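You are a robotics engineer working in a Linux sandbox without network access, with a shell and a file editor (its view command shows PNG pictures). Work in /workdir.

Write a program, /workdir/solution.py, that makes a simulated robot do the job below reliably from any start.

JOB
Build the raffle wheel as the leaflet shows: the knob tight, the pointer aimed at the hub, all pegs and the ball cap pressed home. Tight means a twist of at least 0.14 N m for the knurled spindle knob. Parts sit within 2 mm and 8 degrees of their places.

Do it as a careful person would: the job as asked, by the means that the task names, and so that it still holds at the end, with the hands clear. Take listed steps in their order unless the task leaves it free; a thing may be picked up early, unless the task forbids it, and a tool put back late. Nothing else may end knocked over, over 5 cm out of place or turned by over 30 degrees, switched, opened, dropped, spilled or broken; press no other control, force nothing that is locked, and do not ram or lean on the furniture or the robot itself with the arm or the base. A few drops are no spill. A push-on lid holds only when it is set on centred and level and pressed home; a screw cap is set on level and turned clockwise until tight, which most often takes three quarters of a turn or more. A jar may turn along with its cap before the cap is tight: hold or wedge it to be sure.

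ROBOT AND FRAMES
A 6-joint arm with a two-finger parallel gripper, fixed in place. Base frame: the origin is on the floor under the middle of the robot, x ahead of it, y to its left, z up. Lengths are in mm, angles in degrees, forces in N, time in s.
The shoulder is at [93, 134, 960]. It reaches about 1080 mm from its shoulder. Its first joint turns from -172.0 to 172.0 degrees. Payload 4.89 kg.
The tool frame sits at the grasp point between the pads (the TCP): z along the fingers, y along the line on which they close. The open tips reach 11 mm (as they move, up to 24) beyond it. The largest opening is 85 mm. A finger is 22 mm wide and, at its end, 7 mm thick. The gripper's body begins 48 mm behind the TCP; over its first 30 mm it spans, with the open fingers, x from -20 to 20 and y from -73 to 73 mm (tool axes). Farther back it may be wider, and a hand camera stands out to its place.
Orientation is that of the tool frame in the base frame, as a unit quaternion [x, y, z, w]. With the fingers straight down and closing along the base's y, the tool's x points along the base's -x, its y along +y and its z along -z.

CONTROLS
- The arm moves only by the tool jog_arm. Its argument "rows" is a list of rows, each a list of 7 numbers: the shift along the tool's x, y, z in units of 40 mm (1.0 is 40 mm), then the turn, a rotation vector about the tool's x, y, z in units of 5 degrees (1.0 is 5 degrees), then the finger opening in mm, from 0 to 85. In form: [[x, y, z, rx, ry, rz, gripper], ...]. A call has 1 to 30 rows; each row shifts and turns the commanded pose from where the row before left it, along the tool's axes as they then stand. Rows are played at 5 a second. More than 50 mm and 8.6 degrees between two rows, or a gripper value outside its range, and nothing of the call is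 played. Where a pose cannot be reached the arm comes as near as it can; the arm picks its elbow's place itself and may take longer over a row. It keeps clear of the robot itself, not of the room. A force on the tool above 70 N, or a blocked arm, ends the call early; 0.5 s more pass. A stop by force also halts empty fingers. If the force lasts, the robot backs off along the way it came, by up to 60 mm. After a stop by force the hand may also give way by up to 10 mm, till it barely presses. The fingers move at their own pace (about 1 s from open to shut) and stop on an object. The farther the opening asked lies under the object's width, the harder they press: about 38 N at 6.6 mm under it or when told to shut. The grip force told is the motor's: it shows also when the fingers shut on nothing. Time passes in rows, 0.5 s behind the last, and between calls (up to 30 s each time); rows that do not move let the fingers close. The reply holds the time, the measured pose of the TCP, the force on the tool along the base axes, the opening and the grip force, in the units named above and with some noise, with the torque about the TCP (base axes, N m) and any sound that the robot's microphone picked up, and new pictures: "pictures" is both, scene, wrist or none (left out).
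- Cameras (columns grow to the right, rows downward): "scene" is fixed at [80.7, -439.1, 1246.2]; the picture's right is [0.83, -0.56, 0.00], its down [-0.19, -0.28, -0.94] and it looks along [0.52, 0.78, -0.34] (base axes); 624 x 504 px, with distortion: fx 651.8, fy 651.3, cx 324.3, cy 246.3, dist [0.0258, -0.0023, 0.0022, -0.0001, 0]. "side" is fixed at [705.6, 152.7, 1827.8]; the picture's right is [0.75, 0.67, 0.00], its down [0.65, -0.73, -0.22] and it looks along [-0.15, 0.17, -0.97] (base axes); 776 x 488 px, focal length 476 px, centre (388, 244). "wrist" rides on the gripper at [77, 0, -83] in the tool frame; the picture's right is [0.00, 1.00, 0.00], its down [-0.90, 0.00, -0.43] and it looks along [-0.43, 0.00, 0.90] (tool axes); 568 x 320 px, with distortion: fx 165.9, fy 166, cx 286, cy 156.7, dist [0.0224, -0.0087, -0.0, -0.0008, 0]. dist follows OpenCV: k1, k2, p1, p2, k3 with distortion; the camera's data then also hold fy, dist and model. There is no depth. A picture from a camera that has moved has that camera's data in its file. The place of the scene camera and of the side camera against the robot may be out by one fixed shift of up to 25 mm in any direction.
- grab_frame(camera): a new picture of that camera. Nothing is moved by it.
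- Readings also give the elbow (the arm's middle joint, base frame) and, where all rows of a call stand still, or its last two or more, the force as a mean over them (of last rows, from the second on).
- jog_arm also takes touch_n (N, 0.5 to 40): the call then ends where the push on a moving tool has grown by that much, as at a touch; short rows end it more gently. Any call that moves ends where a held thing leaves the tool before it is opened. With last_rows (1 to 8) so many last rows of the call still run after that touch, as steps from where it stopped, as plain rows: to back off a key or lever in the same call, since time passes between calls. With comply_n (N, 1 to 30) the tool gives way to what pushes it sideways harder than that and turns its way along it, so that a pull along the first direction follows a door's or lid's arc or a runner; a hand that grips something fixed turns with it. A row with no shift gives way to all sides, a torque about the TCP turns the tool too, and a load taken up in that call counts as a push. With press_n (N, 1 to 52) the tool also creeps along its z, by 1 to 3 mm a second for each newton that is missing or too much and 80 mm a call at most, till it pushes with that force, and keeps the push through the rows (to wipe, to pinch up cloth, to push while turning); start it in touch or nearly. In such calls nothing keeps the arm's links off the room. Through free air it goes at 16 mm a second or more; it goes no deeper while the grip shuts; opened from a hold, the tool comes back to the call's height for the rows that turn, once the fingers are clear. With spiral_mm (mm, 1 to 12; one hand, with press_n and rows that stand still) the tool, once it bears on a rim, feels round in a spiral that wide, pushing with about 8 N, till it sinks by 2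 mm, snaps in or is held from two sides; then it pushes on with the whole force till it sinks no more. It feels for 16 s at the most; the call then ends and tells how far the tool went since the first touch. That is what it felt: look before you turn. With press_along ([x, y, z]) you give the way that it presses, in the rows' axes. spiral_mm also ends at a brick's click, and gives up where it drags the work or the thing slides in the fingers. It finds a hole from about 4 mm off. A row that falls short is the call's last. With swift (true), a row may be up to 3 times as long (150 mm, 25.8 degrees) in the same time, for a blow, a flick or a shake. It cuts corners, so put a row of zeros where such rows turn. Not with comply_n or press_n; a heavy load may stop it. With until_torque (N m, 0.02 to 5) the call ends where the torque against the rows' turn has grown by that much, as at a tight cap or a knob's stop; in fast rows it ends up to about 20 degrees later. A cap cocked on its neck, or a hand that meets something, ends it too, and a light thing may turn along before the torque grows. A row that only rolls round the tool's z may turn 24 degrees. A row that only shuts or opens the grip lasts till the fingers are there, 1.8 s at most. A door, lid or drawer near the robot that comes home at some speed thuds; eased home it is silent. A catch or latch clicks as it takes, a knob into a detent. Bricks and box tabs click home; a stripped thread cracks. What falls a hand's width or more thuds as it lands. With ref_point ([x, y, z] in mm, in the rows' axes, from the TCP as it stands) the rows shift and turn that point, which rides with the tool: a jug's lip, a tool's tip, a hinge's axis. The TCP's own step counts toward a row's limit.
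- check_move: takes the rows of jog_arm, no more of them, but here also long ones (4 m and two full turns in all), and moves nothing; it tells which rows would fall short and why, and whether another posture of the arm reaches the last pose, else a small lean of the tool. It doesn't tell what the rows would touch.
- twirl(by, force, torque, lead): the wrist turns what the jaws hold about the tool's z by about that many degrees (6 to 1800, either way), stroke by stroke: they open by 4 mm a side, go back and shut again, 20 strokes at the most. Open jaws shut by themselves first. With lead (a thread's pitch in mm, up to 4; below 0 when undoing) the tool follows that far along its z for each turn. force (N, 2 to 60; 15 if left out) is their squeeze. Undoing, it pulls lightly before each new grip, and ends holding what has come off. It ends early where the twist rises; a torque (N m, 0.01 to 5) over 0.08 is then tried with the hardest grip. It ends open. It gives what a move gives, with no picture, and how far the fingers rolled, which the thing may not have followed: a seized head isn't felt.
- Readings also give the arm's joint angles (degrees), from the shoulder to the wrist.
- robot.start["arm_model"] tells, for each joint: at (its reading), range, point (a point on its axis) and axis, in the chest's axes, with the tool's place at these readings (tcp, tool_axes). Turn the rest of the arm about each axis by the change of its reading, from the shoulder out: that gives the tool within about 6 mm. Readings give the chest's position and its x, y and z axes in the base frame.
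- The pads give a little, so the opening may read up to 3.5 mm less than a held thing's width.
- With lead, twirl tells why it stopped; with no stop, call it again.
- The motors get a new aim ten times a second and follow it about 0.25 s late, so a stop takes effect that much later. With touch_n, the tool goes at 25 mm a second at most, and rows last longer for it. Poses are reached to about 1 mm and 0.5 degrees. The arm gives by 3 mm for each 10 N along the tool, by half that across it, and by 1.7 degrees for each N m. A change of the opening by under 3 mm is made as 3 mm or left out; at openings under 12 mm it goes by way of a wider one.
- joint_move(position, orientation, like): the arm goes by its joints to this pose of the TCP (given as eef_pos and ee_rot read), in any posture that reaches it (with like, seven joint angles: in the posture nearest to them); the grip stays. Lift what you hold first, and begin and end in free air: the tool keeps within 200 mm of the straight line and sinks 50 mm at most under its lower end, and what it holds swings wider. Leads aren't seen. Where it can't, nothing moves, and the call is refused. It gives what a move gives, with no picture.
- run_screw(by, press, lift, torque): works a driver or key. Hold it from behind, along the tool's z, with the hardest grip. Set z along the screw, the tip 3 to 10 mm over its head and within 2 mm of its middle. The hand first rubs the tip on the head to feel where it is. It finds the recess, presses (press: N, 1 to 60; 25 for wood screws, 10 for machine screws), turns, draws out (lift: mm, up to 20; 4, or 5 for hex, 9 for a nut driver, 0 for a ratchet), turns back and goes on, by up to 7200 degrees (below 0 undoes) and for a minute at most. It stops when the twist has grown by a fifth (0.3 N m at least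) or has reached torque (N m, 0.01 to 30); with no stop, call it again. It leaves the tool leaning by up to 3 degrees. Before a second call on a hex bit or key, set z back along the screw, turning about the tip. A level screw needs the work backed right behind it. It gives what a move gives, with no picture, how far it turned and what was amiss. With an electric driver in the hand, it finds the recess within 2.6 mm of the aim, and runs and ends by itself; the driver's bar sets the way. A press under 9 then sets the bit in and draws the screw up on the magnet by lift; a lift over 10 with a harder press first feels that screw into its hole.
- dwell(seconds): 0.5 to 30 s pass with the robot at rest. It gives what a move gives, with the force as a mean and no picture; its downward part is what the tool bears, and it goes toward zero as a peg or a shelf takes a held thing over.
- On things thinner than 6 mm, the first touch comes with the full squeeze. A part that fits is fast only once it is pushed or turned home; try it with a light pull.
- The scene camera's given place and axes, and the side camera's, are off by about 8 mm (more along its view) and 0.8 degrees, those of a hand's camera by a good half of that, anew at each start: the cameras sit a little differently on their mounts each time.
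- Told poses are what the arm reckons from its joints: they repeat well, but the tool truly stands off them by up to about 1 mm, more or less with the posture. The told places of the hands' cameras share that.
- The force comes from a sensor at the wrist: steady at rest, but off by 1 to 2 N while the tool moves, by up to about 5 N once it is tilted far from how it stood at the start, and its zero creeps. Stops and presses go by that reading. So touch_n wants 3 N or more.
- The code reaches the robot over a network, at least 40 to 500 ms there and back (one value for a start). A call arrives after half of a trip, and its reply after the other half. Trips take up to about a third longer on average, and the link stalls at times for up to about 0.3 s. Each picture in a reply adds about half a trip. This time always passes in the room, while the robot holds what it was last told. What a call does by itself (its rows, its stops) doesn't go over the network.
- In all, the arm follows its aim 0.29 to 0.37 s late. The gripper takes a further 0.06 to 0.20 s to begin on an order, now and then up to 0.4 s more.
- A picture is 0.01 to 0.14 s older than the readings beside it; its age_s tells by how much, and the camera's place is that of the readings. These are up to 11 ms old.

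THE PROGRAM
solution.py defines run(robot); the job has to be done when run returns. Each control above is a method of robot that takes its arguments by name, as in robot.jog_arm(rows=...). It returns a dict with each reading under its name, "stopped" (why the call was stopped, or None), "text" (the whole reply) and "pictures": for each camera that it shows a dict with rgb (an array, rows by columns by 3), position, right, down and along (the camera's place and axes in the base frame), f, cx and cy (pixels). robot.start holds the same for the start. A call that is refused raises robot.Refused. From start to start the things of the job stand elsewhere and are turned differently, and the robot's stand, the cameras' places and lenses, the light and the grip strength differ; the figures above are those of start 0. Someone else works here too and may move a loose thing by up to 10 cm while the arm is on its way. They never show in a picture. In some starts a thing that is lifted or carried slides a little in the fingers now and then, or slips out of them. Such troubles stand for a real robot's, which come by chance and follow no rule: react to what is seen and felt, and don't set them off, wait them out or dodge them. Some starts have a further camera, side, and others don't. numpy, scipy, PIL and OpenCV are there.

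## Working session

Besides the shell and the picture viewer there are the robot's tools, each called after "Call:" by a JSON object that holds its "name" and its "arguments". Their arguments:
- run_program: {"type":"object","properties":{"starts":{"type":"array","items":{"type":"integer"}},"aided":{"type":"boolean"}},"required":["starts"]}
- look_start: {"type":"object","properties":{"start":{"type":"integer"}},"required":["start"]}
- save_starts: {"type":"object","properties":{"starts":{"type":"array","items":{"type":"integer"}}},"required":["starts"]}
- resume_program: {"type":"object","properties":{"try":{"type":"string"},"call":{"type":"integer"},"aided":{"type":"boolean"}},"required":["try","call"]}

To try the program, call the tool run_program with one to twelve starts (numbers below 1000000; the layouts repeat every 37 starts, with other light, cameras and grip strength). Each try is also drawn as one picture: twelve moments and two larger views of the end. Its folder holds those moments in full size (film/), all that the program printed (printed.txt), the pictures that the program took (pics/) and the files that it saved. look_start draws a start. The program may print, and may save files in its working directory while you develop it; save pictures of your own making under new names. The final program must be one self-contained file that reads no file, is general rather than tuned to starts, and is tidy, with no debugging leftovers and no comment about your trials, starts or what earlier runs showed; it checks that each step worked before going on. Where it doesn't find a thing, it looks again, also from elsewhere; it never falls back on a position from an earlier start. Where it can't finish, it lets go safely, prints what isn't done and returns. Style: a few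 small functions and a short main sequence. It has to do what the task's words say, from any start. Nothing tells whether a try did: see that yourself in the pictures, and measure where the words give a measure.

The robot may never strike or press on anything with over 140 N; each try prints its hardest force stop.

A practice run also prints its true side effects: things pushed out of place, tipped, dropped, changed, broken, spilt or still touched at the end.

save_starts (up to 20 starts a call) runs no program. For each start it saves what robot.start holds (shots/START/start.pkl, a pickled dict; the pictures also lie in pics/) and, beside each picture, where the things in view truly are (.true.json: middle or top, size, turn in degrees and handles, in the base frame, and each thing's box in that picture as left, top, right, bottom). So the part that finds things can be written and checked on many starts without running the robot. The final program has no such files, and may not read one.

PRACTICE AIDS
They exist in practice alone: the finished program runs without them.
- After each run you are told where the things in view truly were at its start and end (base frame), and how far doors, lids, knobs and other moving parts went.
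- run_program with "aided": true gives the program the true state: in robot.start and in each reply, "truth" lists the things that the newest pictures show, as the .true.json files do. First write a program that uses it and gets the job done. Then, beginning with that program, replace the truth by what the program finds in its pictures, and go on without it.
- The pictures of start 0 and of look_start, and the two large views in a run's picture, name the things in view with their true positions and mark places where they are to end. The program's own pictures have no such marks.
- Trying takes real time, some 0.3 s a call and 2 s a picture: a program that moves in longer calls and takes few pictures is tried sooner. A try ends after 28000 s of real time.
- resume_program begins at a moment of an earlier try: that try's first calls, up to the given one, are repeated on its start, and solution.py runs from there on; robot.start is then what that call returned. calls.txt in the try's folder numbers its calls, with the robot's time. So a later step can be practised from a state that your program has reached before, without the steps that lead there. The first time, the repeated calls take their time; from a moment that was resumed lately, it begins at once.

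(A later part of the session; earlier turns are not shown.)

View /tmp/a.png

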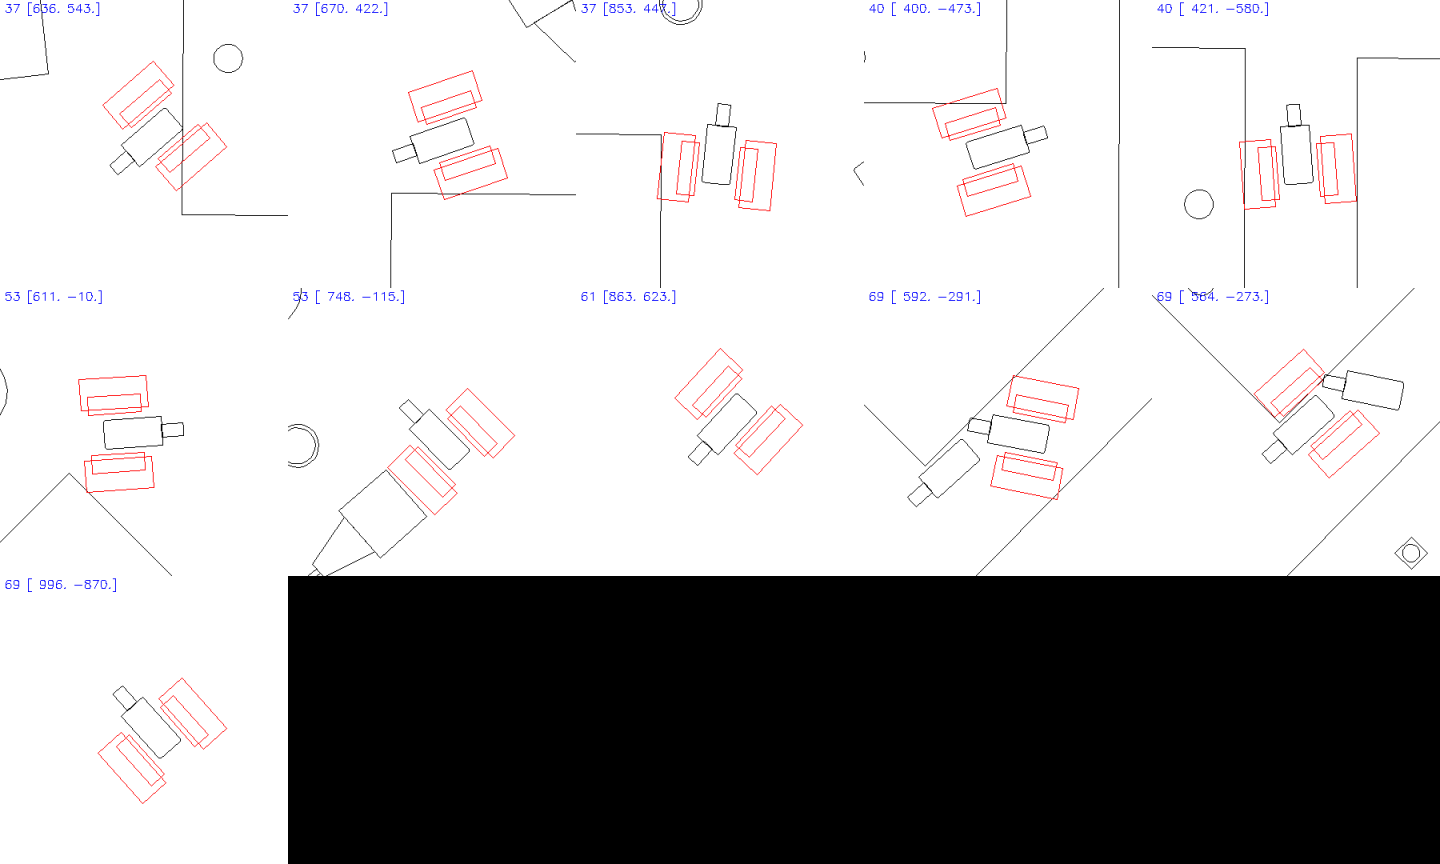

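```bash
cd /workdir && ls && wc -l src/*.py dev/*.py && cat dev/build.sh && cat src/a_geo.py src/b_kit.py src/c_arm.py
```

```text
dev
pics
runs
shots
solution.py
src
start0
    87 src/a_geo.py
    66 src/b_kit.py
   109 src/c_arm.py
   138 src/d_view.py
   145 src/e_spot.py
   136 src/f_bench.py
   134 src/g_survey.py
    69 src/h_plan.py
   179 src/i_handle.py
    35 src/j_main.py
    13 dev/collect.py
    13 dev/dry.py
    36 dev/dryjob.py
    56 dev/dv.py
    20 dev/e1.py
    38 dev/e2.py
    14 dev/e3.py
     6 dev/ld.py
    91 dev/lib0.py
    14 dev/mont.py
    36 dev/rec.py
  1102 dev/sol.py
    12 dev/summ.py
    20 dev/t_cal.py
    26 dev/t_cal2.py
    13 dev/t_cal3.py
    44 dev/t_geo.py
    29 dev/t_geo2.py
     7 dev/t_ik.py
    60 dev/vis0.py
    32 dev/x0.py
  2780 total
#!/bin/bash
# build.sh [final|extra files...]; lines with dbg are dropped from the final build
cd /workdir; cat src/*.py > dev/sol.py
if [ "$1" = final ]; then grep -v dbg dev/sol.py > solution.py; else cat dev/sol.py "$@" dev/rec.py > solution.py; fi
printf '\n\ndef dbg(*a): pass\ndbg_bench = dbg\n' >> dev/sol.py
"""Builds the raffle wheel: collar, wheel, washer, knob, twelve pegs, pillar, pointer and ball cap.

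Things are found by their colour and measured by fitting their outlines to the hand camera's pictures.
Lengths are in mm, angles in degrees and forces in N; a pose is a 4 x 4 matrix in the base frame.
"""
from dataclasses import dataclass, replace
from itertools import combinations, product

import cv2
import numpy as np
from numpy.linalg import inv, norm
from scipy.optimize import least_squares
from scipy.spatial.transform import Rotation


class Setback(Exception):
    """An attempt did not work; the step may be tried again."""


# ---------------------------------------------------------------- geometry

UP = np.array([0.0, 0.0, 1.0])


def pose(place=(0, 0, 0), turn=(0, 0, 0)):
    """The pose at a place, turned by a rotation vector."""
    result = np.eye(4)
    result[:3, :3] = cv2.Rodrigues(np.radians(np.array(turn, float)))[0]
    result[:3, 3] = place
    return result


def level(place=(0, 0, 0), yaw=0):
    return pose(place, UP * yaw)


def hand_pose(place, yaw, lean):
    """Fingers down, then leaning towards the heading yaw; a lean below zero raises the camera."""
    return level(place, yaw) @ pose(turn=(0, 180 - lean, 0))


def raised(frame, height):
    return pose(UP * height) @ frame


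def carry(frame, points):
    return np.asarray(points) @ frame[:3, :3].T + frame[:3, 3]


def unit(vector):
    return vector / (norm(vector, axis=-1, keepdims=True) + 1e-9)


def heading(vector):
    return np.degrees(np.arctan2(vector[1], vector[0]))


def wrap(angle, period=360):
    return (angle + period / 2) % period - period / 2


def turn_between(first, second):
    return Rotation.from_matrix(first[:3, :3].T @ second[:3, :3]).as_rotvec(degrees=True)


def apart(first, second):
    """The level distance between two poses."""
    return norm(first[:2, 3] - second[:2, 3])


def circle(radius, z, x=0, y=0):
    angle = np.linspace(0, 2 * np.pi, 21 + int(radius))
    return np.column_stack([x + radius * np.cos(angle), y + radius * np.sin(angle), z + 0 * angle])


def square(half_x, half_y, z, x=0):
    return np.array([[x + i * half_x, j * half_y, z] for i, j in ((1, 1), (-1, 1), (-1, -1), (1, -1), (1, 1))], float)


def lathe(*profile):
    return np.vstack([circle(radius, z) for radius, z in profile])


def block(half_x, half_y, bottom, top, x=0):
    return np.vstack([square(half_x, half_y, bottom, x), square(half_x, half_y, top, x)])


# ---------------------------------------------------------------- the kit

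# A thing's frame lies at its foot, on its bore, with z up as it is built in. The base's x runs from spindle to post.
BASE_TOP, DISC_TOP, POST_X = 20.4, 11.5, 150
WHEEL_HOLES = np.array([carry(level(yaw=15 + 30 * k), (98, 0, DISC_TOP)) for k in range(12)])
RACK_HOLES = np.array([(x, y, 15) for x in (-69, -23, 23, 69) for y in (-46, 0, 46)], float)
ORDER = ["collar", "wheel", "washer", "knob"] + 12 * ["peg"] + ["pillar", "pointer", "cap"]
SEATS = {"collar": (0, 0, 20.4), "wheel": (0, 0, 30.4), "washer": (0, 0, 62.4), "knob": (0, 0, 68),
         "pillar": (POST_X, 0, 20.4), "pointer": (POST_X, 0, 50.4), "cap": (POST_X, 0, 60.4)}
GRIPS = {  # how high on its axis a part is held, how far below that the fingers may reach, and its width there
    "collar": (7, 5.6, 32), "wheel": (24, 10.5, 40), "washer": (4, 2.8, 30), "knob": (11.5, 7, 30),
    "peg": (28, 12, 12), "pillar": (21, 9, 26), "pointer": (7, 5.6, 26), "cap": (14, 8, 18),
}

SOLIDS = {  # convex pieces
    "base": [block(155, 125, 0, BASE_TOP, 25), lathe((5, 20), (5, 67)), lathe((4, 67), (4, 79), (3, 80)),
             block(4.8, 4.8, 20, 60, POST_X), lathe((3.6, 60), (3.6, 68)) + (POST_X, 0, 0)],
    "rack": [block(88, 65, 0, 15)],
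    "collar": [lathe((16, 0), (16, 10))],
    "wheel": [lathe((110, 0), (110, DISC_TOP)), lathe((20, DISC_TOP), (20, 32))],
    "washer": [lathe((15, 0), (15, 5))],
    "knob": [lathe((9, 0), (9, 6.5)), lathe((15, 6.5), (15, 16.5), (8, 19.2), (1, 20))],
    "peg": [lathe((2.7, 0), (2.7, 9)), lathe((6, 9), (6, 32.4), (5.4, 33))],
    "pillar": [block(13, 13, 0, 30)],
    "pointer": [block(13, 13, 0, 10), np.vstack([block(0, 9.5, 0, 10, -13), block(0, 3.5, 0, 10, -36)]),
                block(11.5, 1.2, 0, 10, -47.5)],
    "cap": [lathe((7.5, 0), (7.5, 9)), lathe(*[(9 * np.cos(a), 14 + 9 * np.sin(a)) for a in np.linspace(-0.6, 1.5, 9)])],
}
MARKS = {  # lines on upper faces
    "base": [],
    "rack": [circle(3.6, z, x, y) for x, y, z in RACK_HOLES],
    "collar": [circle(6, 10)],
    "wheel": [circle(2.75, z, x, y) for x, y, z in WHEEL_HOLES]
             + [hole * [(0.35, 0.35, 1), (0.94, 0.94, 1)] for hole in WHEEL_HOLES],
    "washer": [circle(5.4, 5)],
    "pillar": [square(5.5, 5.5, 30)],
    "pointer": [square(5.5, 5.5, 10)],
}


@dataclass(eq=False)
class Thing:
    kind: str
    pose: np.ndarray
    score: float = 0.0
    on: object = None  # the Thing that it is fitted to

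    @property
    def solids(self):
        sunk = self.kind == "peg" and self.on is not None
        return [carry(self.pose, solid) for solid in SOLIDS[self.kind][sunk:]]

    @property
    def lying(self):
        return abs(self.pose[2, 2]) < 0.7

    @property
    def built_in(self):
        return self.on is not None and self.on.kind != "rack"

    @property
    def middle(self):
        points = np.vstack(SOLIDS[self.kind])
        return carry(self.pose, (points.min(0) + points.max(0)) / 2)


# ---------------------------------------------------------------- the arm

SHOULDER = np.array([60.0, 0.0, 960.0])  # on the first joint's axis
UPPER_ARM, FOREARM, SIDESTEP, WRIST, HAND = 425.0, 392.0, 134.0, 100.0, 242.1
JOINT_RANGE = np.array([[-166, -10, 10, -60, 20, -167], [166, 108, 160, 268, 160, 167]])
PAD = 11  # half a finger's width


def forward(joints):
    q1, q2, q3, q4, q5, q6 = np.radians(joints)
    out, side = np.array([np.cos(q1), np.sin(q1), 0]), np.array([-np.sin(q1), np.cos(q1), 0])
    upper, fore, link = (np.sin(a) * out + np.cos(a) * UP for a in (q2, q2 + q3, q2 + q3 - q4 + np.pi / 2))
    z = np.sin(q5) * np.cross(side, link) + np.cos(q5) * side
    x = np.sin(q6) * np.cross(link, z) - np.cos(q6) * link
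    place = SHOULDER + UPPER_ARM * upper + FOREARM * fore + SIDESTEP * side + WRIST * link + HAND * z
    return np.vstack([np.column_stack([x, np.cross(z, x), z, place]), (0, 0, 0, 1)])


def postures(tools):
    """For an array of tool poses: the joint angles (nan where out of reach) and points along wrist and forearm."""
    x, z = tools[:, :3, 0], tools[:, :3, 2]
    wrist = tools[:, :3, 3] - HAND * z - SHOULDER
    with np.errstate(invalid="ignore"):
        q1 = np.arctan2(wrist[:, 1], wrist[:, 0]) - np.arcsin(SIDESTEP / norm(wrist[:, :2], axis=1))
        out = np.column_stack([np.cos(q1), np.sin(q1), 0 * q1])
        side = np.cross(UP, out)
        pitch = np.arctan2(-(z * out).sum(1), -z[:, 2])
        link = np.cos(pitch)[:, None] * out - np.sin(pitch)[:, None] * UP
        end = wrist - WRIST * link - SIDESTEP * side
        q3 = np.arccos(((end ** 2).sum(1) - UPPER_ARM ** 2 - FOREARM ** 2) / (2 * UPPER_ARM * FOREARM))
    q2 = np.arctan2((end * out).sum(1), end[:, 2]) - np.arctan2(FOREARM * np.sin(q3), UPPER_ARM + FOREARM * np.cos(q3))
    q6 = np.arctan2((x * np.cross(link, z)).sum(1), -(x * link).sum(1))
    joints = np.degrees(np.column_stack([q1, q2, q3, q2 + q3 - pitch, np.arccos((z * side).sum(1)), q6]))
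    within = ((joints > JOINT_RANGE[0]) & (joints < JOINT_RANGE[1])).all(1) & ((wrist * out).sum(1) > 120)
    joints[~within] = np.nan
    elbow = UPPER_ARM * (np.sin(q2)[:, None] * out + np.cos(q2)[:, None] * UP)
    links = [wrist + 60 * z, wrist - 20 * z, wrist - WRIST * link, end + 60 * side, end, 0.7 * end + 0.3 * elbow]
    return joints, np.nan_to_num(np.stack(links, 1)) + SHOULDER


def fingertip(opening):
    """How far the fingers reach beyond the grasp point."""
    return np.interp(opening, (14, 30, 45, 60, 85), (24.5, 24.0, 22.2, 18.8, 11.3))


def hand_boxes(opening):
    """Fingers, body and camera as (x, y, z) ranges in the tool frame."""
    gap, tip = opening / 2, fingertip(opening)
    finger = [((-PAD, PAD), (gap, gap + 7.5), (tip - 38, tip)), ((-14, 14), (gap + 2, gap + 15), (tip - 45, tip - 19)),
              ((-20, 20), (gap + 2, gap + 30), (tip - 62, tip - 42)), ((-20, 20), (4 + gap / 2, 62 + gap / 4), (-78, tip - 62))]
    mirrored = [(x, (-y[1], -y[0]), z) for x, y, z in finger]
    body = [((-40, 40), (-42, 42), (-150, -72)), ((-60, -35), (-30, 30), (-120, -70)), ((40, 101), (-19, 19), (-113, -75))]
    return finger + mirrored + body


def trued(joints, errors):
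    """The small motion that takes a told pose to the real one, given the zero errors of four joints."""
    return forward(joints + np.r_[0, errors[6:], 0]) @ inv(forward(joints))


class Arm:
    def __init__(self, robot):
        self.robot, self.reply = robot, robot.start
        self.errors = np.zeros(10)  # of the camera's mount (shift, turn) and of four joints' zeros
        self.opening, self.heard = 85.0, ""
        self.held = None  # a Thing, with its pose in the tool frame
        self.taken_from = None

    @property
    def joints(self):
        return np.delete(self.reply["joint angles"], 2)

    @property
    def pose(self):
        turn = Rotation.from_quat(self.reply["ee_rot"]).as_rotvec(degrees=True)
        return trued(self.joints, self.errors) @ pose(self.reply["eef_pos"], turn)

    def play(self, steps, **options):
        """Plays steps (shift and turn in the tool's axes); tells whether they all ran."""
        rows = [[*(np.asarray(step) / (40, 40, 40, 5, 5, 5)).tolist(), float(self.opening)] for step in steps]
        for first in range(0, len(rows), 30):
            self.reply = self.robot.jog_arm(rows=rows[first:first + 30], **options)
            self.heard += str(self.reply.get("heard", ""))
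            if self.reply["stopped"] or "out of reach" in self.reply["text"]:
                return False
        return True

    def follow(self, path, stride=45.0, **options):
        steps, here = [], self.pose
        for goal in path:
            count = int(max(norm(goal[:3, 3] - here[:3, 3]) / stride, norm(turn_between(here, goal)) / 8.4)) + 1
            shift, turn = (goal[:3, 3] - here[:3, 3]) / count, turn_between(here, goal) / count
            for _ in range(count):
                steps.append(np.r_[shift @ here[:3, :3], turn])
                here = here @ pose(steps[-1][:3], turn)
        return self.play(steps, **options)

    def shift(self, *legs, **options):
        return self.follow([pose(total) @ self.pose for total in np.cumsum(legs, axis=0)], **options)

    def fingers(self, opening):
        self.opening = opening
        self.play([np.zeros(6)])

    def look(self):
        picture = self.robot.grab_frame(camera="wrist")["pictures"]["wrist"]
        return View(picture, self)
```

```bash
cd /workdir && cat src/d_view.py src/e_spot.py
```

```text
# ---------------------------------------------------------------- pictures

EDGE_COLOURS = np.array([[0.25, 0.25, 0.25], [1, -1, 0], [0.5, 0.5, -1]], np.float32)  # hue counts more than shade
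RESTING = (20, 20, 0.01, 0.01, 0.01, 20)  # how far a fit may shift and turn a thing, along the base's axes


class View:
    """One picture with its camera; in the hand camera's, the fingers are masked."""

    def __init__(self, picture, arm=None):
        self.rgb = picture["rgb"].astype(np.float32)
        self.lens = np.array([[picture["f"], 0, picture["cx"]], [0, picture.get("fy", picture["f"]), picture["cy"]], [0, 0, 1]])
        self.dist = np.array(picture.get("dist", np.zeros(5)), float)
        axes = Rotation.from_matrix(np.column_stack([picture[axis] for axis in ("right", "down", "along")]))
        self.pose = self.told = pose(picture["position"], axes.as_rotvec(degrees=True))
        self.clear = np.pad(np.ones(np.subtract(self.rgb.shape[:2], 8), np.float32), 4)
        if arm:
            self.joints = arm.joints
            self.correct(arm.errors)
            for box in hand_boxes(arm.reply["width"])[:8] + [((-23, 23), (-40, 40), (-60, -48))]:
                self.hide(carry(arm.pose, list(product(*box))))

    def correct(self, errors):
        self.pose = trued(self.joints, errors) @ self.told @ pose(errors[:3], errors[3:6])
        return self

    def hide(self, solid):
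        hull = cv2.convexHull(self.project(solid).round().astype(np.int32))
        cv2.polylines(cv2.fillConvexPoly(self.clear, hull, 0), [hull], True, 0, 3)

    def project(self, points):
        local = (points - self.pose[:3, 3]) @ self.pose[:3, :3]
        x, y = (local[..., i] / np.maximum(local[..., 2], 1) for i in (0, 1))
        k1, k2, p1, p2, k3 = self.dist
        r2 = np.minimum(x * x + y * y, 4.5)
        gain = 1 + r2 * (k1 + r2 * (k2 + r2 * k3)) + 2 * np.clip(p1 * y + p2 * x, -0.1, 0.1)
        return np.stack([x * gain + p2 * r2, y * gain + p1 * r2], -1) * self.lens.diagonal()[:2] + self.lens[:2, 2]

    def rays(self, pixels):
        flat = cv2.undistortPoints(np.array(pixels, float).reshape(-1, 1, 2), self.lens, self.dist)[:, 0]
        return unit(np.column_stack([flat, np.ones(len(flat))]) @ self.pose[:3, :3].T)

    def from_above(self, grid):
        """The colours at a grid of points, and where they are in view."""
        pixels = self.project(grid)
        return sample(self.rgb, pixels), sample(self.clear, pixels) > 0.9


def sample(image, pixels):
    where = np.array(pixels, np.float32, ndmin=3).clip(-9, 9999)
    return cv2.remap(image, where, None, cv2.INTER_CUBIC).reshape(pixels.shape[:-1] + image.shape[2:])


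def level_grid(middle, reach, cell):
    steps = np.arange(-reach, reach + cell / 2, cell)
    return np.stack(np.meshgrid(steps, steps, [0.0]), -1)[:, :, 0] + middle


def outline(view, thing):
    """Points on a thing's silhouette and marks that it does not hide itself, with their normals in the picture."""
    solids = thing.solids
    rims = [solid[cv2.convexHull(view.project(solid).astype(np.float32), returnPoints=False)[:, 0]] for solid in solids]
    lines = [np.vstack([rim, rim[:1]]) for rim in rims]
    if unit(view.pose[:3, 3] - thing.pose[:3, 3]) @ thing.pose[:3, 2] > 0.1:
        lines += [carry(thing.pose, mark) for mark in MARKS.get(thing.kind, ())]
    points, normals, owners = [], [], []
    for owner, line in enumerate(lines):
        legs = np.diff(view.project(line).clip(-2000, 2000), axis=0)
        run = np.r_[0, np.cumsum(norm(legs, axis=1) + 1e-6)]
        count = int(np.clip(run[-1] / 1.5, 6, 150))
        leg, part = np.divmod(np.interp((np.arange(count) + 0.5) * run[-1] / count, run, np.arange(len(run))), 1)
        leg = leg.astype(int)
        points.append(line[leg] + part[:, None] * (line[leg + 1] - line[leg]))
        normals.append(unit(legs[leg, ::-1] * (1, -1)))
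        owners.append(np.full(count, owner))
    points, normals, owners = np.vstack(points), np.vstack(normals), np.concatenate(owners)
    pixels, shown = view.project(points), np.ones(len(points), bool)
    for owner, line in enumerate(lines[:len(solids)]):
        corners = view.project(line)
        outward = unit(np.diff(corners, axis=0)[:, ::-1] * (1, -1))
        covered = (pixels @ outward.T - (corners[1:] * outward).sum(1)).max(1) < 0.3
        if owner or thing.kind not in MARKS:  # what rises from a marked first piece shows against it
            shown &= ~covered | (owners == owner)
    return points[shown], normals[shown]


def find_edges(view, pixels, normals, reach, flatten):
    """How far along each normal the strongest colour edge lies, and whether there is one."""
    along = np.arange(-reach - 0.75, reach + 0.8, 0.25)
    colours = sample(view.rgb, pixels[:, None] + normals[:, None] * along[:, None])
    colours = colours @ EDGE_COLOURS.T * (150 / (np.abs(colours).mean(2, keepdims=True) + 8)) ** flatten
    slope, along = norm(colours[:, 4:] - colours[:, :-4], axis=2), along[3:-3]
    before, here, after = slope[:, :-2], slope[:, 1:-1], slope[:, 2:]
    peaks = here * (here >= before) * (here > after) * (1 - 0.4 * (along / reach) ** 2)
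    best = np.arange(len(peaks)), peaks.argmax(1)
    fine = 0.125 * (before - after)[best] / np.minimum((before - 2 * here + after)[best], -1e-6)
    return along[best[1]] + fine.clip(-0.2, 0.2), peaks[best] > 5


def match(view, thing, reach, masked=True):
    """Outline points with an edge near them, their normals, those edges' pixels, and the count of points in view."""
    points, normals = outline(view, thing)
    pixels = view.project(points)
    seen = sample(view.clear, pixels) > 0.9 if masked else np.ones(len(points), bool)
    offset, found = find_edges(view, pixels, normals, reach, 0.75 if thing.kind == "peg" else 0.3)
    use = seen & found
    return points[use], normals[use], (pixels + normals * offset[:, None])[use], seen


def misfit(view, matched, motion=np.eye(4)):
    points, normals, edges, _ = matched
    return ((view.project(carry(motion, points)) - edges) * normals).sum(1)


def about(middle, change):
    """The motion by a shift and a turn (six numbers) about a point."""
    return pose(middle + change[:3], change[3:]) @ pose(-middle)


def fit(views, thing, reaches=(3, 2, 1.5, 1), freedom=RESTING, masked=True):
    """The thing moved onto the edges in the pictures; its score is the share of its outline that lies on them."""
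    thing, total = replace(thing), np.zeros(6)
    stiffness = np.diag(1 / np.square(freedom))
    for reach in reaches:
        matches = [(view, match(view, thing, reach, masked)) for view in views]
        middle, change = thing.solids[-1].mean(0), np.zeros(6)
        gaps = [np.concatenate([misfit(*pair, about(middle, probe)) for pair in matches]) for probe in np.eye(7, 6) * 0.1]
        slopes = (np.array(gaps[:6]) - gaps[6]) / 0.1
        for scale in (reach, reach / 2, reach / 4):
            weighted = slopes / (1 + ((gaps[6] + change @ slopes) / scale) ** 2)
            change = -np.linalg.solve(weighted @ slopes.T + stiffness, weighted @ gaps[6] + stiffness @ total)
        thing.pose, total = about(middle, change) @ thing.pose, total + change
    matches = [(view, match(view, thing, 2.2, masked)) for view in views]
    seen = np.concatenate([matched[3] for _, matched in matches])
    on_edge = sum(np.clip(1.5 - 1.25 * np.abs(misfit(*pair)), 0, 1).sum() for pair in matches)
    return replace(thing, score=on_edge / max(seen.sum(), min(0.7 * len(seen) / len(views), 60)))


# ---------------------------------------------------------------- finding things

TINTS = {  # weights of log(red / green), log(green / blue) and log(green) that set each kind off against the table
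    "wheel": (1, 0, 0), "base": (0.5, -0.5, -0.3), "rack": (0, 1, -0.3),
    "collar": (-0.5, 1, 0), "knob": (-0.5, 1, 0), "pointer": (-0.5, 1, 0),
    "washer": (-0.3, -0.5, 0), "pillar": (-1, 0, 0), "cap": (0.5, 0, 0), "peg": (-1.5, -1.5, 0),
}
LARGE = ("base", "wheel", "rack")
LEAFLET_TOP = 270


def shades(rgb):
    return np.log(np.maximum(rgb, 0) + 8) @ np.float32([[1, 0, 0], [-1, 1, 1], [0, -1, 0]])


def stencils(thing, cell):
    """Masks from above, about the thing's middle, of where its tint should be and where not."""
    middle, border = thing.middle, 4
    size = int(np.abs(np.vstack(thing.solids) - middle)[:, :2].max() / cell) + border + 2
    inside = np.zeros((2 * size + 1, 2 * size + 1), np.float32)
    for solid in thing.solids:
        cv2.fillConvexPoly(inside, cv2.convexHull(((solid - middle)[:, :2] / cell + size).round().astype(np.int32)), 1)
    ring = cv2.dilate(inside, cv2.getStructuringElement(cv2.MORPH_ELLIPSE, (2 * border + 1,) * 2)) - inside
    local = np.moveaxis(carry(inv(thing.pose), level_grid(middle, size * cell, cell)), 2, 0)
    if thing.kind == "wheel":  # red sectors against green ones
        wave = np.cos(np.radians(3 * heading(local)))
        return inside * (wave > 0.8), inside * (wave < -0.8)
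    bare = norm(local[:2], axis=0) > 115 if thing.kind == "base" else 1  # the wheel may be on it
    return cv2.erode(inside, None) * bare, ring


def tint_map(views, kind, grid):
    """The tint that most pictures agree on at each point of a grid, and where enough of them show it."""
    tints = np.sort([np.where(seen, shades(rgb) @ np.float32(TINTS[kind]), np.inf)
                     for rgb, seen in (view.from_above(grid) for view in views)], axis=0)
    count = np.isfinite(tints).sum(0)
    seen = count >= (2 if len(views) > 3 else 1)
    return np.where(seen, np.take_along_axis(tints, (count[None] - 1) // 2, 0)[0], 0), seen


def spot(views, rests, ground, around, reach, most):
    """For each patch of a kind's tint near a point, a few guesses at how the thing rests there."""
    kind, foot = rests[0].kind, np.vstack(rests[0].solids)[:, 2].min()
    cell = 5 if kind in LARGE else 2
    grid = level_grid((*around[:2], min(rests[0].middle[2], foot + 14)), reach, cell)
    tint, seen = tint_map(views, kind, grid)
    tint = cv2.medianBlur(tint, 5) if kind in LARGE else tint
    free = np.abs(ground.height(grid, 0) - foot) < 3
    seen &= free | (kind not in LARGE)
    layers, contrasts = np.dstack([seen, seen * tint, seen * tint ** 2]), []
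    for rest in rests:
        sums = [cv2.filter2D(layers, -1, mask / mask.sum(), borderType=0) for mask in stencils(rest, cell)]
        share, mean, power = np.moveaxis(sums, 3, 0)
        mean, power = mean / np.maximum(share, 0.05), power / np.maximum(share, 0.05)
        contrasts.append((mean[0] - mean[1]) / np.sqrt(np.abs(power - mean ** 2).sum(0) + 0.02) * share.min(0))
    contrasts = np.array(contrasts) * free
    groups = np.array_split(range(len(rests)), min(len(rests), 3))
    for _ in range(most):
        best = contrasts.max(0)
        if best.max() < (1 if kind in ("base", "wheel") else 0.6):
            return
        near = norm(grid - grid[best == best.max()][0], axis=2) < 4 * cell ** 2
        guesses = []
        for group in groups:
            local = contrasts[:, near][group]
            which, where = np.unravel_index(local.argmax(), local.shape)
            rest = rests[group[which]]
            guesses.append(Thing(kind, pose((grid[near][where] - rest.middle) * (1, 1, 0)) @ rest.pose))
        contrasts[:, near] = 0
        yield guesses


def stands_out(views, thing):
    """By how much the thing has more of its tint than what lies round it."""
    gains = []
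    for view in views:
        rim = cv2.convexHull(view.project(max(thing.solids, key=lambda solid: np.ptp(solid, axis=0).prod())).astype(np.float32))[:, 0]
        inner, outer = (rim.mean(0) + share * (rim - rim.mean(0)) for share in (0.7, 1.4))
        if sample(view.clear, inner).mean() > 0.8:
            gains.append(np.median(shades(sample(view.rgb, inner)), 0) - np.median(shades(sample(view.rgb, outer)), 0))
    return np.median(gains, 0) @ TINTS[thing.kind] if gains else 0


def ways_to_lie(kind, height):
    yaws = {"wheel": range(0, 120, 15), "base": range(0, 360, 8), "rack": range(0, 180, 10), "pillar": range(0, 90, 15),
            "pointer": range(0, 360, 15), "peg": range(0, 360, 15)}.get(kind, [0])
    rest = pose((16.5, 0, 6), (0, -90, 0)) if kind == "peg" else pose()
    return [Thing(kind, level(UP * height, yaw) @ rest) for yaw in yaws]


def nearest_views(views, point):
    def distance(view):
        return norm(view.pose[:3, 3] - point) + 1000 * (1 - sample(view.clear, view.project(point + circle(15, 0))).mean())
    return sorted(views, key=distance)[:5]


def find(views, kind, height, ground, around, reach, most=3):
    """Things of a kind that rest at a height near a point, the surest first."""
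    found = []
    for guesses in spot(views, ways_to_lie(kind, height), ground, around, reach, most):
        near = nearest_views(views, guesses[0].middle)
        thing = max((fit(near, guess, (5, 3, 2, 1.5, 1)) for guess in guesses), key=lambda thing: thing.score)
        if kind in LARGE or stands_out(near, thing) > 0.1:
            found.append(thing)
    return sorted(found, key=lambda thing: -thing.score)


def features(view):
    grey = cv2.normalize(np.log(view.rgb.mean(2) + 8), None, 0, 255, cv2.NORM_MINMAX).astype(np.uint8)
    keys, looks = cv2.SIFT_create(contrastThreshold=0.02).detectAndCompute(grey, view.clear.astype(np.uint8))
    return view.pose[:3, 3], view.rays([key.pt for key in keys] + [(0, 0)]), looks


def point_cloud(views):
    """The places of features that show in two pictures."""
    points, marked = [np.zeros(3)], [found for found in map(features, views) if len(found[1]) > 5]
    for (eye, rays, looks), (other_eye, other_rays, other_looks) in combinations(marked, 2):
        for best, second in cv2.BFMatcher().knnMatch(looks, other_looks, 2):
            if best.distance < 0.85 * second.distance and norm(other_eye - eye) > 50:
                pair = np.column_stack([rays[best.queryIdx], -other_rays[best.trainIdx]])
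                depths = np.linalg.lstsq(pair, other_eye - eye, rcond=None)[0]
                if norm(eye + pair @ depths - other_eye) < 5 and depths.min() > 60:
                    points.append(eye + depths[0] * pair[:, 0])
    return np.array(points)


def find_leaflet(views, table):
    """The leaflet on its stand as a flight of steps; it is the slanting plane with the most features."""
    slant, width, planes = np.tan(np.radians(30)), 435, []
    points = point_cloud(views) - UP * table
    points = points[(points[:, 2] > 30) & (points[:, 2] < LEAFLET_TOP)]
    for yaw in range(360):
        x, y, z = carry(level(yaw=-yaw), points).T
        counts, bounds = np.histogram(x - slant * z, np.arange(300, 1400, 4))
        foot = bounds[np.convolve(counts, np.ones(3), "same").argmax()] + 2
        planes.append((y[np.abs(x - slant * z - foot) < 6], foot, yaw))
    across, foot, yaw = max(planes, key=lambda plane: len(plane[0]))
    if len(across) < 40:
        raise Setback("the leaflet was not found")
    left, right = np.percentile(across, (2, 98))
    frame = level(UP * table, yaw) @ pose((foot, (left + right) / 2, 0))
    half = width - min(right - left, width) / 2
    return [carry(frame, block(100 - slant * z / 2, half, 0, z + 10, 100 + slant * z / 2)) for z in range(0, LEAFLET_TOP, 10)]
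```

```bash
cd /workdir && cat src/f_bench.py src/g_survey.py
```

```text
# ---------------------------------------------------------------- keeping clear

CELL, MAP_REACH = 2, 1300


class Bench:
    """What is known of the table and of the things on it."""

    def __init__(self):
        self.table = 750.0  # a table's usual height, until it is measured
        self.leaflet = [block(MAP_REACH, MAP_REACH, 0, self.table + LEAFLET_TOP)]  # anywhere, until it is found
        self.things = []
        self.vacated = []  # places on the table where parts lay

    def all(self, kind):
        return [thing for thing in self.things if thing.kind == kind]

    def one(self, kind):
        return self.all(kind)[0]

    def move(self, thing, motion):
        thing.pose = motion @ thing.pose
        for rider in self.things:
            if rider.on is thing:
                self.move(rider, motion)

    def relief(self, without=None, wary=False):
        """A wary relief allows for things having been shifted since they were seen."""
        solids = self.leaflet + [solid for thing in self.things if thing is not without for solid in thing.solids]
        solids += [carry(base.pose, block(180, 105, 0, 82, 75)) for base in self.all("base") if wary]
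        return Relief(self.table + 40 * wary, solids)


class Relief:
    """Height maps of the table top, in which everything is widened by a margin."""

    def __init__(self, table, solids):
        heights = np.full((2 * MAP_REACH // CELL,) * 2, table, np.float32)
        for solid in sorted(solids, key=lambda solid: solid[:, 2].max()):
            cv2.fillConvexPoly(heights, cv2.convexHull(self.cells(solid)), max(solid[:, 2].max(), table))
        self.maps = {margin: cv2.dilate(heights, cv2.getStructuringElement(cv2.MORPH_ELLIPSE, (margin + 1,) * 2))
                     for margin in (0, 2, 6, 12)}
        self.maps[50] = cv2.dilate(heights, np.ones((51, 51)))

    @staticmethod
    def cells(points):
        return ((points[..., :2] + MAP_REACH) / CELL + 0.5).clip(0, 2 * MAP_REACH // CELL - 1).astype(np.int32)

    def height(self, points, margin):
        cells = self.cells(points)
        return self.maps[margin][cells[..., 1], cells[..., 0]]

    def depth(self, points, margin):
        """How deep the lowest of the points lies in anything."""
        return (self.height(points, margin) - points[..., 2]).max(-1)

    def check(self, tools, hand, margins):
        """For tool poses: the joint angles, and for each margin how deep hand or arm would be in anything."""
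        tools = np.array(tools)
        joints, links = postures(tools)
        points = hand @ tools[:, :3, :3].transpose(0, 2, 1) + tools[:, None, :3, 3]
        return joints, np.maximum([self.depth(points, margin) for margin in margins], self.depth(links - 60 * UP, 50))

    def cost(self, tools, opening, headroom=0, held=None):
        """How cramped each tool pose is; infinite where it collides or, with that much headroom, is out of reach."""
        joints, depths = self.check(tools, hand_points(opening, held), (2, 6, 12))
        above = postures(raised(np.array(tools), headroom))[0]
        stretched, folded = 30 - np.minimum(joints, above)[:, 2], np.maximum(joints, above)[:, 2] - 140
        cost = [60, 15] @ (depths[1:] > 0) + 2 * np.maximum(stretched, folded).clip(0)
        return np.where((depths[0] < 0) & (folded < 14), cost, np.inf), joints


def hand_points(opening, held=None):
    """Points over the surface of the hand and of what it holds, in the tool frame."""
    clouds = held.solids if held else []
    for box in hand_boxes(opening):
        grid = np.array(list(product(*(np.linspace(low, high, int((high - low) / 12) + 2) for low, high in box))))
        clouds.append(grid[(grid[:, :, None] == np.array(box)).any((1, 2))])
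    return np.vstack(clouds)


def arcs(start, goal):
    """Ways between two tool poses: turning either way round, and drawing in or straightening up on the way."""
    yaws = [heading(tool[:3, 1]) - 90 for tool in (start, goal)]
    leans = [turn_between(hand_pose(UP, yaw, 0), tool) for yaw, tool in zip(yaws, (start, goal))]
    inward = unit((SHOULDER - (start + goal)[:3, 3] / 2) * (1, 1, 0))
    short = wrap(yaws[1] - yaws[0])
    for draw, straighten, turn in product((0, 100, -100, 220, -220), (0, 1), (short, short - np.copysign(360, short))):
        swing = np.hypot(turn, norm(leans[1] - leans[0]) + straighten * 3 * max(map(norm, leans)))
        rows = int(max(np.hypot(norm((goal - start)[:3, 3]), 3.2 * draw) / 41, swing / 8.2)) + 1
        yield [hand_pose(((1 - t) * start + t * goal)[:3, 3] + inward * draw * np.sin(np.pi * t), yaws[0] + t * turn, 0)
               @ pose(turn=((1 - t) * leans[0] + t * leans[1]) * (1 - straighten * np.sin(np.pi * t)))
               for t in np.linspace(0, 1, 2 * rows + 1)]


def travel(arm, bench, goal, settle=0):
    """Goes over everything to a pose and comes down on it, at least by settle."""
    relief, routes = bench.relief(wary=apart(arm.pose, goal) > 60), []
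    hand = hand_points(max(arm.opening, arm.reply["width"]), arm.held)
    for path in map(np.array, sorted(arcs(arm.pose, raised(goal, settle)), key=len)):
        if routes and len(path) > min(routes, key=lambda route: route[0])[0]:
            break
        needed = path[:, 2, 3] + relief.check(path, hand, (12,))[1][0] + 12
        ramps = needed - 8 * np.maximum(np.abs(np.subtract.outer(*[range(len(path))] * 2)) - 3, 0)
        path[:, 2, 3] = np.maximum(path[:, 2, 3], ramps.max(1))
        joints = postures(path)[0][1:]
        if np.abs(np.diff(joints, axis=0, prepend=[arm.joints])).max() < 45:
            routes.append((len(path) + max(needed.max() - bench.table - 160, 0) / 4, path))
    if not routes:
        raise Setback("there is no free way for the arm")
    path = min(routes, key=lambda route: route[0])[1]
    rise, fall = path[0, 2, 3] - arm.pose[2, 3], path[-1, 2, 3] - goal[2, 3]
    down = [raised(goal, height) for height in (fall, fall / 2, min(fall / 4, 3), 0) if fall > 2]
    if not arm.follow([path[0]] * (2 if rise > 4 else 0) + list(path[2::2]) + down):
        raise Setback(arm.reply["stopped"] or "the arm fell short")


def viewpoints(arm, bench, point, distance):
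    """Tool poses that show a point just past the fingers, the steepest and nearest views first."""
    eye = np.array([77, 0, -83]) + distance * unit(np.array([-0.26, 0, 1]))
    choices = list(product(range(0, 360, 15), (10, -5, -17, -30, -42, -55)))
    tools = [hand_pose(point, yaw, lean) @ pose(-eye) for yaw, lean in choices]
    cost, joints = bench.relief(wary=True).cost(raised(np.array(tools), -10), arm.opening, 50)
    cost += [abs(lean + 17) for _, lean in choices] + 0.2 * np.nan_to_num(np.abs(joints - arm.joints).max(1))
    return [tools[i] for i in np.argsort(cost) if cost[i] < np.inf]


def look_at(arm, bench, point, distance=230, choice=0):
    for inward, farther in ((0, 0), (0, 70), (100, 0), (200, 70)):
        tools = viewpoints(arm, bench, point + inward * unit((SHOULDER - point) * (1, 1, 0)), distance + farther)
        if tools:
            travel(arm, bench, tools[choice % len(tools)])
            break
    return arm.look()


# ---------------------------------------------------------------- looking round

def overview(arm, bench, bearing, radius):
    place = carry(level(SHOULDER * (1, 1, 0), bearing), (radius, 0, bench.table + LEAFLET_TOP + 40))
    travel(arm, bench, hand_pose(place, bearing + 90, -12))
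    return arm.look()


def sweep(arm, bench, attempt):
    """Pictures from high up, along an arc over the base."""
    way = (bench.one("base").middle - SHOULDER)[:2]
    radius = np.clip(norm(way) - 50, 480, 700)
    bearings = heading(way) + np.degrees(np.linspace(-400, 400, 8) / radius) * (1 + 0.15 * (attempt % 3))
    if heading(arm.pose[:3, 3] - SHOULDER) > heading(way):
        bearings = bearings[::-1]
    return [overview(arm, bench, bearing, radius) for bearing in bearings]


def locate(bench, views, kind, sure=0.45):
    """Finds the base, the wheel or the rack in the pictures and notes its place; tells whether it was found."""
    known = bench.all(kind)
    found = [fit(nearest_views(views, thing.middle), thing, (5, 3, 2, 1.5, 1)) for thing in known]
    if not found or found[0].score < 0.6:
        height = known[0].pose[2, 3] if known and known[0].on else bench.table
        others = [thing.solids[0] for thing in bench.things if thing.kind in LARGE[:LARGE.index(kind)]]
        found += find(views, kind, height, Relief(height, others), np.mean([view.pose[:3, 3] for view in views], 0), 750, 8)
    dbg(kind, np.array([t.score for t in found]))
    best = max(found, key=lambda thing: thing.score, default=None)
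    if not best or best.score < sure:
        return False
    if known:
        bench.move(known[0], best.pose @ inv(known[0].pose))
    else:
        bench.things.append(best)
    return True


def locate_all(bench, views, kinds, sure=0.45):
    for kind in kinds:
        if not locate(bench, views, kind, sure):
            raise Setback(f"the {kind} was not found")


def views_round(arm, bench, point, count):
    """Pictures of a point from sides as unlike as the arm can reach."""
    tools = viewpoints(arm, bench, point, 220) + viewpoints(arm, bench, point, 270)
    chosen = tools[:1]
    for _ in tools[1:count]:
        chosen.append(max(tools, key=lambda tool: min(norm(turn_between(tool, other)) + 100 * norm((tool - other)[:3, 2])
                                                      for other in chosen)))
    views = []
    for tool in sorted(chosen, key=lambda tool: -arm.joints[5] * postures(tool[None])[0][0, 5]):
        travel(arm, bench, tool)
        views.append(arm.look())
    return views or [look_at(arm, bench, point)]


def calibrate(arm, bench):
    """Measures the errors of camera and joints, and the table's height, from pictures of the lying wheel."""
    wheel, spread = bench.one("wheel"), np.repeat((40, 6, 2.5), (3, 3, 4))
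    views = views_round(arm, bench, wheel.middle, 8)
    locate_all(bench, views[-1:], ["wheel"], sure=0.35)

    def motion(guess):
        return about(wheel.middle, np.r_[guess[10:13], 0, 0, guess[13]])

    def gaps(guess, matches):
        pixels = [misfit(view.correct(guess[:10]), matched, motion(guess)) for view, matched in zip(views, matches)]
        return np.concatenate(pixels + 30 * [guess[:10] / spread])

    for reach in (7, 4, 2.5, 1.5, 1.2):
        matches = [match(view.correct(arm.errors), wheel, reach) for view in views]
        best = least_squares(gaps, np.r_[arm.errors, np.zeros(4)], loss="soft_l1", f_scale=reach / 6, args=[matches]).x
        arm.errors, wheel.pose = best[:10], motion(best) @ wheel.pose
    dbg("cal", arm.errors.round(2), wheel.pose[2, 3], [round(float(fit([view], wheel, ()).score), 2) for view in views])
    if fit(views, wheel, ()).score < 0.7:
        arm.errors = np.zeros(10)
        raise Setback("the pictures of the wheel do not agree")
    bench.table = bench.one("base").pose[2, 3] = wheel.pose[2, 3]


def get_bearings(arm, bench, attempt):
    """Finds base, wheel and leaflet, beginning where the scene camera looks, and calibrates the hand camera."""
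    scene = arm.robot.start["pictures"]["scene"]
    eye, along = np.array(scene["position"]), np.array(scene["along"])
    aim = heading(eye + along * (bench.table - eye[2]) / along[2] - SHOULDER)
    bench.things = []
    if not any(locate(bench, [overview(arm, bench, aim + offset + 7 * attempt, 520)], "base")
               for offset in (0, 20, -20, 40, -40, 60, -60, 80, -80)):
        raise Setback("the base was not found")
    views = sweep(arm, bench, attempt)
    locate_all(bench, views, ("base", "wheel"), sure=0.2)
    bench.leaflet = find_leaflet(views, bench.table)
    calibrate(arm, bench)


def standing_pegs(views, holder, holes):
    pegs = [Thing("peg", holder.pose @ pose(hole - 9 * UP), on=holder) for hole in holes]
    pegs = [fit(nearest_views(views, peg.middle), peg, (2, 1.5), (1, 1, 0.01, 0.01, 0.01, 0.01)) for peg in pegs]
    return [peg for peg in pegs if peg.score > 0.45 and stands_out(nearest_views(views, peg.middle), peg) > 0.1]


def note_loose_parts(bench, views):
    """Looks on the table, and on what stands on it, for the parts that are not accounted for."""
    large, ground = [bench.one(kind) for kind in LARGE], bench.relief()
    tops = [(bench.table, large[0].middle, 750)] + [(thing.solids[0][:, 2].max(), thing.middle, 200) for thing in large]
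    for kind in ("collar", "pointer", "pillar", "knob", "washer", "cap", "peg"):  # the least mistakable first
        missing = ORDER.count(kind) - len(bench.all(kind))
        found = [thing for height, middle, reach in tops if missing
                 for thing in find(views, kind, height, ground, middle, reach, 2 if reach < 300 else 4 + 2 * missing)]
        dbg(kind, missing, np.sort([t.score for t in found])[::-1][:missing + 2])
        for thing in sorted(found, key=lambda thing: -thing.score):
            alone = all(norm(thing.middle - other.middle) > 15 for other in bench.things)
            if alone and thing.score > 0.45 and len(bench.all(kind)) < ORDER.count(kind):
                bench.things.append(thing)


def survey(arm, bench, attempt):
    """Looks over the whole table, from other places at each attempt, and lists what is on it."""
    views = sweep(arm, bench, attempt)
    locate_all(bench, views, LARGE)
    base, wheel, rack = map(bench.one, LARGE)
    row = heading(rack.middle - base.middle) + 25 * attempt
    for thing, radius, angles in ((rack, 150, (-144, -72, 0, 72, 144)), (base, 190, (90, 230, 290))):
        views += [look_at(arm, bench, carry(level(thing.middle, row + angle), (radius, 0, 0))) for angle in angles]
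    close = views_round(arm, bench, base.middle, 3)
    locate_all(bench, close, ["base", "wheel"] if wheel.on else ["base"])
    views += close
    bench.things = [thing for thing in bench.things if thing.kind in LARGE or thing.on is base]
    bench.things += standing_pegs(views, rack, RACK_HOLES) + (standing_pegs(views, wheel, WHEEL_HOLES) if wheel.on else [])
    note_loose_parts(bench, views)
    dbg_bench(arm, bench)
```

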